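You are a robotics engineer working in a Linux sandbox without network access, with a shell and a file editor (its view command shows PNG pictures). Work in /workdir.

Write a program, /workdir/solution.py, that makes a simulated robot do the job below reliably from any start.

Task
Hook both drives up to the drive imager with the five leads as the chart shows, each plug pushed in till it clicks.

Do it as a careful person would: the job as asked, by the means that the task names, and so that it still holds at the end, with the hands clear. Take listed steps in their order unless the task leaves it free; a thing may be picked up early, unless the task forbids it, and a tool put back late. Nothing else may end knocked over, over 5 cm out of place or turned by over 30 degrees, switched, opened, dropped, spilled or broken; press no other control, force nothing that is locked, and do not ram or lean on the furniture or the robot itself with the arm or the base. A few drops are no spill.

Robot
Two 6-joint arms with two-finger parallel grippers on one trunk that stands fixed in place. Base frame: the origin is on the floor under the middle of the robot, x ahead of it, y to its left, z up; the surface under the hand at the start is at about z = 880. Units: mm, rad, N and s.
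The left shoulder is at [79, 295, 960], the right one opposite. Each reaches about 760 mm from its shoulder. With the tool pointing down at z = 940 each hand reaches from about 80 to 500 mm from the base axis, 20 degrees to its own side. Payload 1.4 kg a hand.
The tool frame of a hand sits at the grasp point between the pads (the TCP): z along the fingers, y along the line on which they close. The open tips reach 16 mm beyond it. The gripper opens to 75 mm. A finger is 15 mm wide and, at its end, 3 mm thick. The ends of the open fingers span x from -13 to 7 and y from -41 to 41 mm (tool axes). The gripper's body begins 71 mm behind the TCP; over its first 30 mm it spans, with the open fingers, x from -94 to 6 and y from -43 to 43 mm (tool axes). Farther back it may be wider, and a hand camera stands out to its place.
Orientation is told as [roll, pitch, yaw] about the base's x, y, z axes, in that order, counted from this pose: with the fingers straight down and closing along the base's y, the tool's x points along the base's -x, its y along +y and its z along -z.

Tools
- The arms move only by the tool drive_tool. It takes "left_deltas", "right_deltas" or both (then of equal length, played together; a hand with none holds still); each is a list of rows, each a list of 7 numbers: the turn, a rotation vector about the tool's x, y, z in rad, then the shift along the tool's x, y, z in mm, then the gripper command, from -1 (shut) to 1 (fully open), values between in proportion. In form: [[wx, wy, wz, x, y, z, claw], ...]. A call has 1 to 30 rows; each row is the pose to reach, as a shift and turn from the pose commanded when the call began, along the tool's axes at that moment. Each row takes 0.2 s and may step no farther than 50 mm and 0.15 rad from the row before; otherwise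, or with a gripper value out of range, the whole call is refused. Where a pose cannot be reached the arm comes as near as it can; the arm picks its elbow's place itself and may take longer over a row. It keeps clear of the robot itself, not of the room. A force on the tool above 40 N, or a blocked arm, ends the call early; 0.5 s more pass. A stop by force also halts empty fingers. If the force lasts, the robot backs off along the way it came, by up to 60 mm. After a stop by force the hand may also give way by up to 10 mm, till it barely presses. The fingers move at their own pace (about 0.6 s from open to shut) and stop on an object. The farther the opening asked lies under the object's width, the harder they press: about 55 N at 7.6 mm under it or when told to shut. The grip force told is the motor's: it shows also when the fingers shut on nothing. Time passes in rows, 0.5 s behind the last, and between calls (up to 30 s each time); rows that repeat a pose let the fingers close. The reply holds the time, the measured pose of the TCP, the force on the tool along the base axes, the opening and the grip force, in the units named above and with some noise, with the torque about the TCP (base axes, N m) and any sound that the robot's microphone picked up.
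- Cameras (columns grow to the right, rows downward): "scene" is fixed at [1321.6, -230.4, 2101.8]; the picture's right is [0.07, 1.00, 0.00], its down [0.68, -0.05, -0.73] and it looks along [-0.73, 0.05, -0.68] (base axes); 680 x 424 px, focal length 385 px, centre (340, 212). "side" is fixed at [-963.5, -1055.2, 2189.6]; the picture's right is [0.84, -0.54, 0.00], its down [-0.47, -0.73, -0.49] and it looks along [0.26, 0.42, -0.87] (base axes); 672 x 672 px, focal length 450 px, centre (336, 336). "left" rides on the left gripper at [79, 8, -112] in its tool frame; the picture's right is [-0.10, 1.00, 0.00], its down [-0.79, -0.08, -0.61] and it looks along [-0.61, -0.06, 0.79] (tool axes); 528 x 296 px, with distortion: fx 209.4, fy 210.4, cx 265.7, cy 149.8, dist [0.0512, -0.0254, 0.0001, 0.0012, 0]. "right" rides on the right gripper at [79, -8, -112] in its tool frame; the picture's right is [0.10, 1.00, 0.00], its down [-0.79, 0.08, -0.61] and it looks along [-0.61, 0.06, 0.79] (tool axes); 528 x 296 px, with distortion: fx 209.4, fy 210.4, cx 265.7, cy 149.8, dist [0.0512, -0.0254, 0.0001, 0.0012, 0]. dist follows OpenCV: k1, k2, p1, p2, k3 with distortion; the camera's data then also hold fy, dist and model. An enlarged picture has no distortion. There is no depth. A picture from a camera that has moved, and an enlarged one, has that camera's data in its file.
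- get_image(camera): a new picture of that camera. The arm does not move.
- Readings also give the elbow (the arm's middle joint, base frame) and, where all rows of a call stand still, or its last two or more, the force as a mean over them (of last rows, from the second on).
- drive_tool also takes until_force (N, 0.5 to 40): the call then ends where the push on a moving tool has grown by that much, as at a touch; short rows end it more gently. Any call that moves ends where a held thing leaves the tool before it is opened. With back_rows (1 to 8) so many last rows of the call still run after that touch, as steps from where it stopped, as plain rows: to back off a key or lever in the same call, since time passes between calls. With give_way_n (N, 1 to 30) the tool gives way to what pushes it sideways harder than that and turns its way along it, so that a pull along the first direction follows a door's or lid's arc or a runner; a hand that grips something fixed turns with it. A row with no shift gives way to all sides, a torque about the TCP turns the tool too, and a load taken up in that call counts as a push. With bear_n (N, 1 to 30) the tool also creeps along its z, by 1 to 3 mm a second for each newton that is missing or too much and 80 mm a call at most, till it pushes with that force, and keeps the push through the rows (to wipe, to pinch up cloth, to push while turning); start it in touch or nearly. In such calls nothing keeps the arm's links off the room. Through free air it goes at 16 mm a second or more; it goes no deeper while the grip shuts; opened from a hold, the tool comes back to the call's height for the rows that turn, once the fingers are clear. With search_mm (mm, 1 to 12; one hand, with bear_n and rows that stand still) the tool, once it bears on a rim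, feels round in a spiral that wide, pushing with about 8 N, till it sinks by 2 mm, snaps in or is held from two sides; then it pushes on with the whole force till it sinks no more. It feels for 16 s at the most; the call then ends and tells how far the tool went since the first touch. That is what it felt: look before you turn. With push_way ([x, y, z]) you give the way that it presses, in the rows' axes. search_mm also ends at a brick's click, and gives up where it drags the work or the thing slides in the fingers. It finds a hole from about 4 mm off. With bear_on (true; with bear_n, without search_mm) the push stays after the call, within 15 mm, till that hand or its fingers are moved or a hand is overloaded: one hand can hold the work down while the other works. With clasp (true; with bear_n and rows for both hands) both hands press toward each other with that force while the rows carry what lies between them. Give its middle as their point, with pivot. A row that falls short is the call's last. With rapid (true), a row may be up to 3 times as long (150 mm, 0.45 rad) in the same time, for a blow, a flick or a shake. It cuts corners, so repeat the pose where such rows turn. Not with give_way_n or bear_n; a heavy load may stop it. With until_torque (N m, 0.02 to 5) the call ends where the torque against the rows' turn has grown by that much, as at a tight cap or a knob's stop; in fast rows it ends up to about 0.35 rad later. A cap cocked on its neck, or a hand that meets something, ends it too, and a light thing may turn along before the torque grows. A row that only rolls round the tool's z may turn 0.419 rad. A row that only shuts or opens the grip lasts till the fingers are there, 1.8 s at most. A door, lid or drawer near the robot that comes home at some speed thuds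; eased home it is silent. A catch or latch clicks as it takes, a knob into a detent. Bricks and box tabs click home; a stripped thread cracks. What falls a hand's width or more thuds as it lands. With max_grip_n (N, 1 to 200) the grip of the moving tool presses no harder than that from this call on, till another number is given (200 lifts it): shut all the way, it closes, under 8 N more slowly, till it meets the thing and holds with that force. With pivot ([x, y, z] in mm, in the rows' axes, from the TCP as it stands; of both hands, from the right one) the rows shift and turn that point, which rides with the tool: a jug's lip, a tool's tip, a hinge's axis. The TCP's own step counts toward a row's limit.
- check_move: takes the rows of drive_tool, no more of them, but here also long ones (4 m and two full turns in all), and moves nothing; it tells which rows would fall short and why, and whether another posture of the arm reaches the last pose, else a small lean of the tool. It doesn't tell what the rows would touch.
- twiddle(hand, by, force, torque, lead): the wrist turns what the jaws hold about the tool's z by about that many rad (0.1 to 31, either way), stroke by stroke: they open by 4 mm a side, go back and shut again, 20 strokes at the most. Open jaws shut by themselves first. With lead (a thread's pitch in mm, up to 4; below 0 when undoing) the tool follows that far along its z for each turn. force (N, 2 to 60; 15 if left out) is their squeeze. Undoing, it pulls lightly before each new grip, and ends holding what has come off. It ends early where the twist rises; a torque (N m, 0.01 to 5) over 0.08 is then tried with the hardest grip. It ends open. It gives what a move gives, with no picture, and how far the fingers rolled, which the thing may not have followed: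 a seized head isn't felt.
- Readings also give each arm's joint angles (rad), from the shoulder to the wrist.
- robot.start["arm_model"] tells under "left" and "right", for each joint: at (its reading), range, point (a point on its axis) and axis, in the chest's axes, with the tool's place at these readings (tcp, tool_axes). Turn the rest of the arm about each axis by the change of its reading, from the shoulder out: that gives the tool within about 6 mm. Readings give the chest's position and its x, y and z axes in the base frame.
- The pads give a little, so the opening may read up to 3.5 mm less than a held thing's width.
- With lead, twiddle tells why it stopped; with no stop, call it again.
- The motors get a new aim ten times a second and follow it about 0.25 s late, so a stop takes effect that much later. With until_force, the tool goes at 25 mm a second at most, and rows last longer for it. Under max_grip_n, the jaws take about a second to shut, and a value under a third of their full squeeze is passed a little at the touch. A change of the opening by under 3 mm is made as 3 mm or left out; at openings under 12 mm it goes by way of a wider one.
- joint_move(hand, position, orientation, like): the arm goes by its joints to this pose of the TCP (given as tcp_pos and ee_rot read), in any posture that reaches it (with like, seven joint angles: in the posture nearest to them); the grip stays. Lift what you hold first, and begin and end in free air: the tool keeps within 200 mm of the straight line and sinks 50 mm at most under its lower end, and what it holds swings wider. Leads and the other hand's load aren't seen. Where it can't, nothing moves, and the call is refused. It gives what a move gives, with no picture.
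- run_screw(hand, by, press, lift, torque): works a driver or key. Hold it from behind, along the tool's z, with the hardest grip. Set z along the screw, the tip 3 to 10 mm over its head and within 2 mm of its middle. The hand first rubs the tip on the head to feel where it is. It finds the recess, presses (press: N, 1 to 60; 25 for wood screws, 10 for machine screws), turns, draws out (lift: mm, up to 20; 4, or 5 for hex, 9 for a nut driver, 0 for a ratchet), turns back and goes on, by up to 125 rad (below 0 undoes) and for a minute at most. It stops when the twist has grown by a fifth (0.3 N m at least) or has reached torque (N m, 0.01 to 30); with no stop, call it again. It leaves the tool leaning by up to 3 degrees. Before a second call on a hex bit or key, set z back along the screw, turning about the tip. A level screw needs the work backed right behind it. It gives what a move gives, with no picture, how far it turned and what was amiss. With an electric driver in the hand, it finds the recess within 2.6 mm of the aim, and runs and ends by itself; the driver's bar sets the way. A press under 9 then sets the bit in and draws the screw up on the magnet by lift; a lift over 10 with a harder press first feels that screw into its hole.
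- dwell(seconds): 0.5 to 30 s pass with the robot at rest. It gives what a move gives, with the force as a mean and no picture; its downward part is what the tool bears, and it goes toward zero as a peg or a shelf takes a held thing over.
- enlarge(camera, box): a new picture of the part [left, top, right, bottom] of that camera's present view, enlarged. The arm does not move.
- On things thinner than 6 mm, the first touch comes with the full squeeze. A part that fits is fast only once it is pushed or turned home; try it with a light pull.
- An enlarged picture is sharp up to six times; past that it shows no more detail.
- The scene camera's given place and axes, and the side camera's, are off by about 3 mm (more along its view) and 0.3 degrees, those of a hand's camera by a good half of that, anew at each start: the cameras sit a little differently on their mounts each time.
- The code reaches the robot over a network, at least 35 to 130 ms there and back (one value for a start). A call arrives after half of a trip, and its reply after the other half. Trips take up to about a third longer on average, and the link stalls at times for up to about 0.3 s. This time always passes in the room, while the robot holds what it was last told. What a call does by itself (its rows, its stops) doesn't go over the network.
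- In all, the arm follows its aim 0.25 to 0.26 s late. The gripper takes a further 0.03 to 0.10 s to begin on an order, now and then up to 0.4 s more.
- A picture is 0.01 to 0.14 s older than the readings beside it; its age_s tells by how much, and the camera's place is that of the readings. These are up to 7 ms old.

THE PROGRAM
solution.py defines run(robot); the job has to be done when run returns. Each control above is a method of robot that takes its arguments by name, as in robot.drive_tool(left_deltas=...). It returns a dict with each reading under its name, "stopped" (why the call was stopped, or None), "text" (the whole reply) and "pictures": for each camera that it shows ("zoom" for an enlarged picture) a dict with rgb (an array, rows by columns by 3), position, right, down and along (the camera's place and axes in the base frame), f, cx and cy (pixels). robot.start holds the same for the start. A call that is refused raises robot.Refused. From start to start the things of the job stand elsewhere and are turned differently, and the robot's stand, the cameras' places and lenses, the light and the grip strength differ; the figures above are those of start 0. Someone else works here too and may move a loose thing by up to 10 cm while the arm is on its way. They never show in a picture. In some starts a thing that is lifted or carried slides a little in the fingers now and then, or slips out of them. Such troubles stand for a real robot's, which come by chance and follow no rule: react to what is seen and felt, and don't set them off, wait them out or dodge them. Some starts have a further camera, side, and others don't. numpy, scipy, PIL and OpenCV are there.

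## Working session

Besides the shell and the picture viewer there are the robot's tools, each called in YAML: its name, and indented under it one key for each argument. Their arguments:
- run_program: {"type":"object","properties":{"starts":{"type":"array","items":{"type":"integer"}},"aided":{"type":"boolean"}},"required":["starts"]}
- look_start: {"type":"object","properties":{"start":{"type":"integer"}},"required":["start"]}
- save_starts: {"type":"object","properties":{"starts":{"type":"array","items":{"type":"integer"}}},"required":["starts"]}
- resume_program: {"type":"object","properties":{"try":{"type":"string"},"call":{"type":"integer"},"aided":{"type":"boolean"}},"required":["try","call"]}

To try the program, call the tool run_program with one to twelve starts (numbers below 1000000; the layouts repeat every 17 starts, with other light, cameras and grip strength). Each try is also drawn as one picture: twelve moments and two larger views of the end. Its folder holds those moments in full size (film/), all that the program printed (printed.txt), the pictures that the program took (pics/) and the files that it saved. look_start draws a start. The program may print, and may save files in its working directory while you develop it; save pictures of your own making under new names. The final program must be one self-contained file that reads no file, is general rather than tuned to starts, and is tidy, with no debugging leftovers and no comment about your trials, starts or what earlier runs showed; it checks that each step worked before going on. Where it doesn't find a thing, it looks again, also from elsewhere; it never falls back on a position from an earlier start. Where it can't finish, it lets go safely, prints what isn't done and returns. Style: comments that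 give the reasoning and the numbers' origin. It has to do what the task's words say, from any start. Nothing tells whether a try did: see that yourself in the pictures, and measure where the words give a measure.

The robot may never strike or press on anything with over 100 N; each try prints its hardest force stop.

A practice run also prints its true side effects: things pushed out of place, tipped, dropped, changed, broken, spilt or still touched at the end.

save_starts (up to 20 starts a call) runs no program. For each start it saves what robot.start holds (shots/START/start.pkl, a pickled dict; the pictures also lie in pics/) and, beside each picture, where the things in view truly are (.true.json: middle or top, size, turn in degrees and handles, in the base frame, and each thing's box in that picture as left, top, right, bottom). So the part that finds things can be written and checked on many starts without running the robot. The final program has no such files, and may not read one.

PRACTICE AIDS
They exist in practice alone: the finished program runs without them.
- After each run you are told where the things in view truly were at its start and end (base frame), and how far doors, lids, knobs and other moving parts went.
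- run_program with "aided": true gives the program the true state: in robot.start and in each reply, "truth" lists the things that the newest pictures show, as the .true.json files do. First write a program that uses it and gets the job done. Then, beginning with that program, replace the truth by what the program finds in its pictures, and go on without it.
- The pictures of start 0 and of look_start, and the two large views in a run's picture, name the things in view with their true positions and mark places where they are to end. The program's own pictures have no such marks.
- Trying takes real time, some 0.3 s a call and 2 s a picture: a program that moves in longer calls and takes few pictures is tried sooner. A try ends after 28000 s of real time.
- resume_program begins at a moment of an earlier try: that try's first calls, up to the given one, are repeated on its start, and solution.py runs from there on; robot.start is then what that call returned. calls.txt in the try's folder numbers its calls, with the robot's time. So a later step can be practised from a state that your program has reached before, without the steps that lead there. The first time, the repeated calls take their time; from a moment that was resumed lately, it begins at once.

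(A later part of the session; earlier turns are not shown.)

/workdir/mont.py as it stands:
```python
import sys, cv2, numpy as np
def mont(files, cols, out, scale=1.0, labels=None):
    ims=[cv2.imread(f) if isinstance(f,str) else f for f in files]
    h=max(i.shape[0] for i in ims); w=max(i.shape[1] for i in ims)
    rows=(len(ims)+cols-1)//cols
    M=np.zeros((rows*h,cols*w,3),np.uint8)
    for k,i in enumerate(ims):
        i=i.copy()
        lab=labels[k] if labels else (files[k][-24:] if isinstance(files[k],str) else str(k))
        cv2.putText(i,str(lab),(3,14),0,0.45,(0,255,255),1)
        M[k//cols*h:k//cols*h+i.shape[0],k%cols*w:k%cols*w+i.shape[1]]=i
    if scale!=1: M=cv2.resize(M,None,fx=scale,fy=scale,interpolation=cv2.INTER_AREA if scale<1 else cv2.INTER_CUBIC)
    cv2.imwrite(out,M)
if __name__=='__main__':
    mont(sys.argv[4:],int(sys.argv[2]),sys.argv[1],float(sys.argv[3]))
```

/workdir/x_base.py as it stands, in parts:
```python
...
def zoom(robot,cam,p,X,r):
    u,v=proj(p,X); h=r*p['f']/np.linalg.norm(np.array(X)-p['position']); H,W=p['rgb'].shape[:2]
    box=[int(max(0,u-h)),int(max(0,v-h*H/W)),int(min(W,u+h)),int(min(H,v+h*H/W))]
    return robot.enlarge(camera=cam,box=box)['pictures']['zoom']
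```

```bash
cd /workdir && grep -v '  cal' runs/017_start0/log.txt | cut -c1-700 | awk '/^\{/{print; next} {print substr($0,1,200)}' | head -90; python3 - <<'E'
import glob,cv2
from mont import mont
f=sorted(glob.glob('runs/017_start0/pics/*zoom.png'))
mont([cv2.resize(cv2.imread(x),(528,310)) for x in f[4:13]+f[-9:]],3,'v/a.png')
E
```

```text
labels left 490.0 56.0 0.025000000000000466 0.3997023805261506
6 survey left [-211.3  132.2  301.3] [ 0.  -2.9 -1.3] cmd-read [-0.2 -2.2 -1.3] dq [ 4  2  3 -5 -6  4] F [ 0.  -0.5  0.6] M [ 0.   -0.02 -0.03] w 75.0 0.1  
blue [-75.7  87.8   5.4] ypr [0.4 0.2 0.2] 0.957983193277311
blue [-77.  144.4   5.5] ypr [ 1.  -0.6 -1.8] 0.9666666666666667
grasp [-226.86  108.94] -1.5926885670126998 (array([ 0.73,  0.37,  2.42,  0.32,  1.56, -0.83]), np.float64(237.38222137193455))
{'stopped': None, 'text': "left hand would fall short: row 2, 3 (row 2: the arm would meet the robot's body; short by 178.0 mm and 0.017 rad; no clear posture reaches the last pose from here; it does with the tool turned by [-0.367, 0.367, -0.017] rad about the base axes)", 'left hand would fall short': "row 2, 3 (row 2: the arm would meet the robot's body; short by 178.0 mm and 0.017 rad; no clear posture reaches the last pose from here; it does with the tool turned by [-0.367, 0.367, -0.017] rad about the base axes)"}
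10 resync left [-210.3  127.   299. ] [-0.2 -2.7 -1.3] cmd-read [-0.7 -1.3 -1.1] dq [ 2  2  3 -1 -5  4] F [-0.1  0.9  0.8] M [ 0.01  0.   -0.01] w 75.0 0.1  
13.4
11 hover left [-226.7  109.8   46.1] [-90.5  -0.2   0.1] cmd-read [-0.2 -0.8 -1.1] dq [ 5  7 -3 -1  2 -7] F [ 1.9 -1.5 -0.7] M [0.01 0.   0.05] w 24.3 0.1  
off -5.4951317754104805 3.0
13 down left [-230.7  106.9   17.1] [-90.9  -0.    0.4] cmd-read [-1.9  1.3 -5.2] dq [  0  17   9 -21  -4  -7] F [0.4 0.1 6.3] M [-0.07  0.1   0.03] w 24.3 0.0  
14 shut left [-230.8  107.1   17.1] [-91.3  -0.1   0.2] cmd-read [-1.8  1.1 -5.2] dq [  1  18   8 -22   0   3] F [ 0.5 -0.1  6.1] M [-0.05  0.08 -0.02] w 1.9 54.4  
16 up left [-60.1 108.7 229.5] [-89.9   0.    0.4] cmd-read [0.1 0.3 0.5] dq [ -2   7 -12  12  -4  -4] F [-0.9  0.8 -0.6] M [ 0.04 -0.04  0.01] w 1.9 55.4  
19 over left [-30.  130.9 192.8] [-89.9   0.3   0.1] cmd-read [ 0.  -1.  -0.8] dq [ 0  1  1 -2 -5 -1] F [ 0.7 -0.3  0. ] M [-0.01  0.04  0.01] w 1.9 55.2  
23 laid left [-218.5  128.5   23. ] [-90.   -0.4   0.1] cmd-read [-1.6  1.5 -1.1] dq [ 2  4  4 -1  5  3] F [0.3 0.7 0.6] M [-0.03  0.03 -0.01] w 1.9 54.8  
27 survey left [-214.5  128.7  300.3] [-0.2 -2.8 -1.5] cmd-read [ 1.5  1.4 -0.3] dq [-8  0  1 -4 -1 -4] F [-0.3  0.1 -1.3] M [ 0.03 -0.04 -0.04] w 75.0 0.1  
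blue [-65.1  97.7   5.5] ypr [-2.7 -0.3 -0.2] 0.9745762711864406
blue [-66.5 172.9   5.5] ypr [ 3.6 -0.2 -1.2] 0.9661016949152542
grasp [-214.59  130.17] -1.5978529403801902 (array([ 0.64,  0.36,  2.44,  0.31,  1.56, -0.93]), np.float64(232.55305435660935))
30 hover left [-212.7  130.6   45.1] [-91.4  -0.3   0.4] cmd-read [-1.9 -0.5 -0.2] dq [ 6  3 -3  8  0  3] F [0.4 0.  0.3] M [0.   0.   0.02] w 24.0 0.0  
off -5.348408816459068 3.0
32 down left [-219.8  129.9   16.8] [-91.5  -0.3   0.4] cmd-read [-2.1 -0.1 -4.9] dq [  5  22   1 -13   0   4] F [1.2 0.2 7.5] M [ 0.01  0.16 -0.04] w 24.0 0.3  
33 shut left [-220.2  130.2   16.7] [-91.4  -0.3  -0. ] cmd-read [-1.7 -0.4 -4.8] dq [  8  18   6 -22   4   5] F [ 0.4 -0.2  6.3] M [-0.01  0.08 -0.02] w 2.0 54.7  
35 up left [-59.  129.9 230.7] [-89.9   0.2   0.5] cmd-read [-1.   0.2 -0.7] dq [-2  3 -2  6 -6 -3] F [-0.7  0.4 -0.6] M [ 0.   -0.05  0.02] w 2.0 55.0  
38 over left [-29.6 128.8 194.7] [-89.9   0.2   0.4] cmd-read [-0.4  1.2 -2.8] dq [-5  1  8 -5 -6 -6] F [ 0.3  0.3 -0.1] M [0.05 0.   0.05] w 2.0 54.7  
42 laid left [-219.1  127.3   22.2] [-90.   -0.3   0.1] cmd-read [-0.9  2.7 -0.2] dq [-4 -1  5  2  3 -3] F [-1.   2.1  0.9] M [ 0.    0.02 -0.01] w 2.0 55.3  
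46 survey left [-213.2  129.   299.7] [-0.2 -2.8 -1.5] cmd-read [0.6 1.  0.3] dq [-5  0 -2  1  0 -1] F [ 2.4 -1.1  2.5] M [ 0.    0.05 -0.02] w 75.0 0.1  
end blue [-65.1  95.8   5.5] ypr [-4.  -0.8  1.7] 0.9661016949152542
end blue [-69.  172.6   5.4] ypr [ 4.3 -0.3 -0.2] 0.9663865546218487
labels right 462.0 56.0 0.025000000000000466 0.385109042835893
53 survey right [-227.3 -129.8  301.7] [-0.3 -4.9  5.6] cmd-read [ 1.9 -0.2 -1.7] dq [-3  7 -1 -2  2 -4] F [-0.3  0.1  0. ] M [ 0.04 -0.01  0.03] w 75.0 0.0  
red [ -44.8 -131.1    5.5] ypr [36.4 -0.   0.1] 0.9491525423728814
red [-78.2 -85.8   5.5] ypr [36.4 -0.8  0.4] 0.95
grasp [-180.71 -197.43] 2.3272484659000305 (array([ 0.75,  0.47,  2.26,  0.44,  1.59, -1.62]), np.float64(275.41322556514575))
{'stopped': None, 'text': "right hand would fall short: row 2, 3 (row 2: the arm would meet the robot's body; short by 264.0 mm and 0.017 rad; no clear posture reaches the last pose from here)", 'right hand would fall short': "row 2, 3 (row 2: the arm would meet the robot's body; short by 264.0 mm and 0.017 rad; no clear posture reaches the last pose from here)"}
57 resync right [-229.6 -133.2  303. ] [-0.3 -4.7  5.7] cmd-read [ 0.9 -0.1 -1.6] dq [ 0  5  1 -2  3 -2] F [-0.4  0.5  0.1] M [0.02 0.04 0.04] w 75.0 0.0  
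72.0
58 hover right [-181.4 -195.7   44.7] [133.4  -0.   -0. ] cmd-read [ 0.7 -1.7  0.3] dq [-6 -2  2  1  1 -5] F [-2.  -0.8  0.6] M [ 0.02 -0.01  0.05] w 24.5 0.0  
off -3.71994290477854 3.0
STOP stopped in row 4 (right hand): the force on the tool passed its limit at 40 N (the readings are from after the stop); the commanded pose is now the measured one
60 down right [-178.2 -195.1   17.4] [133.4  -0.    0.1] cmd-read [0. 0. 0.] dq [0 0 0 0 0 0] F [0.6 0.6 0. ] M [0.   0.02 0.03] w 24.5 0.0 stopped in row 4 (right hand): the force on the tool passed 
61 shut right [-178.  -195.4   16.9] [133.4  -0.   -0.1] cmd-read [ 0.6 -1.2 -4.8] dq [ -4  16   2 -17   0  -3] F [0.2 1.3 8.1] M [0.08 0.09 0.02] w 2.0 54.5  {'stops so far': '1, the hardest at 40 N'
63 up right [ -61.3 -197.7  229.6] [90.4 -0.6 -0.8] cmd-read [1.3 0.4 0.5] dq [  0  17 -28  19   3   8] F [-1.5 -0.3 -1.2] M [-0.03  0.    0.01] w 2.0 54.8  {'stops so far': '1, the hardest at 40 N'}
66 over right [ -29.4 -131.8  194.3] [90.  -2.7 -4.1] cmd-read [-0.6  1.8 -2.2] dq [ 5  9 -7  3  5  4] F [ 0.7 -0.7 -0.1] M [-0.01  0.04  0.02] w 2.0 55.1  {'stops so far': '1, the hardest at 40 N'}
70 laid right [-216.5 -130.1   21.4] [89.9 -0.3 -0.5] cmd-read [-3.5  0.   0.6] dq [ 7 -1 -1 11 -3  5] F [-0.2  0.1  1.2] M [-0.02 -0.03  0.  ] w 2.0 55.2  {'stops so far': '1, the hardest at 40 N'}
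74 survey right [-223.1 -130.8  296.8] [-0.1 -4.5  5.1] cmd-read [-1.   0.8  3.2] dq [  4  -1 -12  10   1   6] F [-0.8  0.  -0.9] M [ 0.02 -0.03  0.02] w 75.0 0.1  {'stops so far': '1, the hardest at 
red [ -68.7 -101.7    5.4] ypr [ 0.7 -0.3  0.1] 0.9487179487179487
red [ -78.3 -185.3    5.5] ypr [-8.8 -0.3  1.2] 0.9495798319327731
grasp [-219.27 -127.81] 1.5123244530379747 (array([ 0.93,  0.62,  2.  ,  0.55,  1.59, -0.62]), np.float64(330.7962406696212))
77 hover right [-217.5 -126.1   45.3] [86.3 -0.4 -0.2] cmd-read [-1.7 -1.7 -0.2] dq [ 2 -1  4  4  0 -5] F [0.5 0.2 0.6] M [0.01 0.   0.  ] w 24.0 0.3  {'stops so far': '1, the hardest at 40 N'}
off -1.6512907567492483 3.0
79 down right [-217.7 -128.    18.5] [86.3 -0.5 -0.4] cmd-read [-1.7 -1.7 -6.4] dq [  2  19   3 -12   0  -5] F [-0.7  0.8  5.3] M [-0.01  0.02 -0.02] w 24.0 0.4  {'stops so far': '1, the hardest at 40
80 shut right [-221.6 -127.9   18.6] [86.1 -0.1  0.3] cmd-read [ 2.2 -1.7 -6.5] dq [ -4  17   7 -25   6 -13] F [-2.2  0.1  6.5] M [ 0.06  0.01 -0.03] w 2.0 55.2  {'stops so far': '1, the hardest at 40
82 up right [ -60.2 -128.4  231.1] [89.9 -3.3 -5. ] cmd-read [ 0.2  0.6 -1.1] dq [ 2  7 -6  4  2 -3] F [-0.7 -0.7 -1.7] M [ 0.01  0.02 -0.02] w 2.0 54.8  {'stops so far': '1, the hardest at 40 N'}
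85 over right [ -30.9 -129.7  194.6] [89.8 -2.7 -4.4] cmd-read [ 0.9 -0.3 -2.5] dq [ -1  17 -19  12   2  -7] F [-0.8  0.2  0.6] M [-0.02  0.01 -0.06] w 2.0 55.5  {'stops so far': '1, the hardest at 40
89 laid right [-216.7 -129.1   22.1] [89.9 -0.1 -0.4] cmd-read [-3.3 -1.  -0.1] dq [ 5 -3  7  2 -3  3] F [ 1.7  1.6 -0.2] M [-0.01  0.01  0.01] w 2.0 54.4  {'stops so far': '1, the hardest at 40 N'}
93 survey right [-224.3 -131.   298.6] [-0.2 -4.8  5.3] cmd-read [0.4 1.  1.4] dq [  1   9 -17  12   0   2] F [-0.7  0.5  0. ] M [0.   0.02 0.04] w 74.8 0.1  {'stops so far': '1, the hardest at 40 N'}
end red [ -75.1 -172.8    5.5] ypr [-1.5 -0.5  0.5] 0.9411764705882353
end red [-70.9 -85.5   5.5] ypr [ 7.5 -0.1 -1.5] 0.9568965517241379
97 survey left [-212.1  329.4  296. ] [ 0.3 -3.   1.6] cmd-read [-1.6  0.5  4. ] dq [ -5  -1 -15  17  -3 -11] F [-1.9 -0.4 -0.7] M [ 0.01  0.01 -0.01] w 75.0 0.0  {'stops so far': '1, the hardest at 4
yellow [-33.6 246.    4.9] ypr [-0.2 -0.1 -1.2] 0.965034965034965
yellow [-34.4 302.4   5.1] ypr [ 0.4  1.8 -0.8] 0.9859154929577465
grasp [-184.88  271.96] -1.4538214040300161 (array([ 0.03,  0.32,  2.52,  0.26,  1.57, -1.39]), np.float64(214.28326088819173))
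{'stopped': None, 'text': "left hand would fall short: row 2, 3 (row 2: the arm would meet the robot's body; short by 234.0 mm and 0.035 rad; no clear posture reaches the last pose from here; it does with the tool turned by [-0.419, 0.314, -0.017] rad about the base axes)", 'left hand would fall short': "row 2, 3 (row 2: the arm would meet the robot's body; short by 234.0 mm and 0.035 rad; no clear posture reaches the last pose from here; it does with the tool turned by [-0.419, 0.314, -0.017] rad about the base axes)"}
101 resync left [-213.5  328.4  300.8] [ 0.3 -2.6  1. ] cmd-read [0.2 0.5 0.5] dq [-4 -1 -1 -1 -5 -9] F [-2.  -1.4 -3.1] M [0.05 0.   0.  ] w 75.0 0.1  {'stops so far': '1, the hardest at 40 N'}
128.5
102 hover left [-185.6  270.    44.3] [-83.1  -0.1   0.1] cmd-read [0.6 2.1 0.7] dq [ -8   0  -4   6   2 -11] F [-0.3  0.9  0. ] M [-0.01 -0.03  0.01] w 24.1 0.0  {'stops so far': '1, the hardest at 4
off -1.2365156397857415 3.0
104 down left [-184.4  272.6   16.8] [-83.3   0.    0.1] cmd-read [-1.   1.3 -4.9] dq [ -6  20   5 -22  -1  -6] F [-1.3 -2.   9. ] M [-0.02  0.12 -0.01] w 24.1 0.4  {'stops so far': '1, the hardest at
105 shut left [-187.8  272.3   16.8] [-83.2   0.   -0.5] cmd-read [ 2.4  1.6 -4.8] dq [ -6  22   2 -32   1  -8] F [-1.4 -1.2  8.9] M [-0.01  0.06  0.03] w 1.9 55.3  {'stops so far': '1, the hardest at
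107 up left [-57.9 270.1 229.6] [-89.8  -0.    0.2] cmd-read [-2.1  1.8  0.4] dq [-5 -6  7  2  1 -8] F [-1.4  0.3 -1.8] M [-0.03 -0.04 -0.01] w 1.9 55.3  {'stops so far': '1, the hardest at 40 N'}
110 over left [-29.9 329.6 194.6] [-90.1  -0.   -0. ] cmd-read [-0.1  0.4 -2.6] dq [ -1   1   9 -10   1   1] F [-0.9 -0.4  0.4] M [0.04 0.01 0.02] w 1.9 55.4  {'stops so far': '1, the hardest at 40 N'
114 laid left [-219.2  329.4   25.7] [-90.1   0.1   0.2] cmd-read [-0.8  0.7 -3.7] dq [ -5  19   2 -17  -1  -3] F [ 1.1 -1.  -0.1] M [ 0.06 -0.01  0.01] w 1.9 55.5  {'stops so far': '1, the hardest at
118 survey left [-209.6  330.7  299.8] [-0.3 -2.4  1.1] cmd-read [-0.1 -0.7  0.1] dq [ 2 -1  0  1  0  6] F [ 1.1 -0.2  1.1] M [ 0.01  0.02 -0.03] w 74.6 0.0  {'stops so far': '1, the hardest at 40 N'}
yellow [-66.9 357.8   5.4] ypr [ 1.6  0.1 -2.5] 0.993103448275862
yellow [-71.2 288.9   5. ] ypr [-1.8  0.8 -1.1] 0.993103448275862
grasp [-219.6   329.44] -1.614199402187124 (array([-0.26,  0.22,  2.68,  0.2 ,  1.57, -1.84]), np.float64(178.36708369467598))
121 hover left [-218.5  327.2   44.8] [-92.4  -0.    0.3] cmd-read [-1.1  2.3  0.2] dq [-11   2  -3   7   2 -13] F [-0.8  0.2  1.6] M [0.   0.03 0.02] w 23.6 0.1  {'stops so far': '1, the hardest at 4
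off -1.5274599582373678 3.0
123 down left [-221.4  329.8   17.5] [-92.5   0.1   0.2] cmd-read [-0.8  2.  -5.5] dq [-11  31   1 -28   0 -10] F [-1.5 -5.3 13.1] M [0.01 0.2  0.06] w 23.8 0.2  {'stops so far': '1, the hardest at 40
124 shut left [-226.   329.9   17. ] [-92.5   0.3  -0.9] cmd-read [ 3.7  2.  -4.9] dq [-12  28   0 -41  -9 -12] F [-2.5 -3.6 15.1] M [-0.08  0.02 -0.05] w 1.9 55.1  {'stops so far': '1, the hardest at
126 up left [-59.9 330.3 229.4] [-90.    0.1   0.2] cmd-read [-0.1 -0.9  0.5] dq [ 2  3 -7  8 -2  2] F [-1.5  1.2 -1.8] M [ 0.01 -0.02 -0.01] w 1.9 55.1  {'stops so far': '1, the hardest at 40 N'}
129 over left [-30.5 330.2 194.2] [-90.    0.    0.1] cmd-read [ 0.6 -0.2 -2.2] dq [ 1  5  1 -4  0  1] F [-0.5 -0.3  0.8] M [-0.02 -0.01 -0.01] w 1.9 55.1  {'stops so far': '1, the hardest at 40 N'}
133 laid left [-218.5  327.9   24.1] [-89.9   0.2   0.4] cmd-read [-1.6  2.2 -2.2] dq [-14  12  -1  -3  -2 -15] F [ 0.3 -0.5  2. ] M [0.02 0.1  0.  ] w 1.9 54.4  {'stops so far': '1, the hardest at 40
137 survey left [-208.2  331.4  297.9] [-0.3 -2.5  1.2] cmd-read [-0.8 -1.4  2.1] dq [  3   2 -10  13  -1   8] F [-1.3 -0.8 -0.8] M [ 0.04  0.01 -0.01] w 75.0 0.0  {'stops so far': '1, the hardest at 
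end yellow [-73.1 270.1   4.7] ypr [-7.7  8.9 -1.4] 0.9577464788732394
end yellow [-66.5 361.6   5.2] ypr [ 4.1  0.3 -2.3] 0.9862068965517241
```

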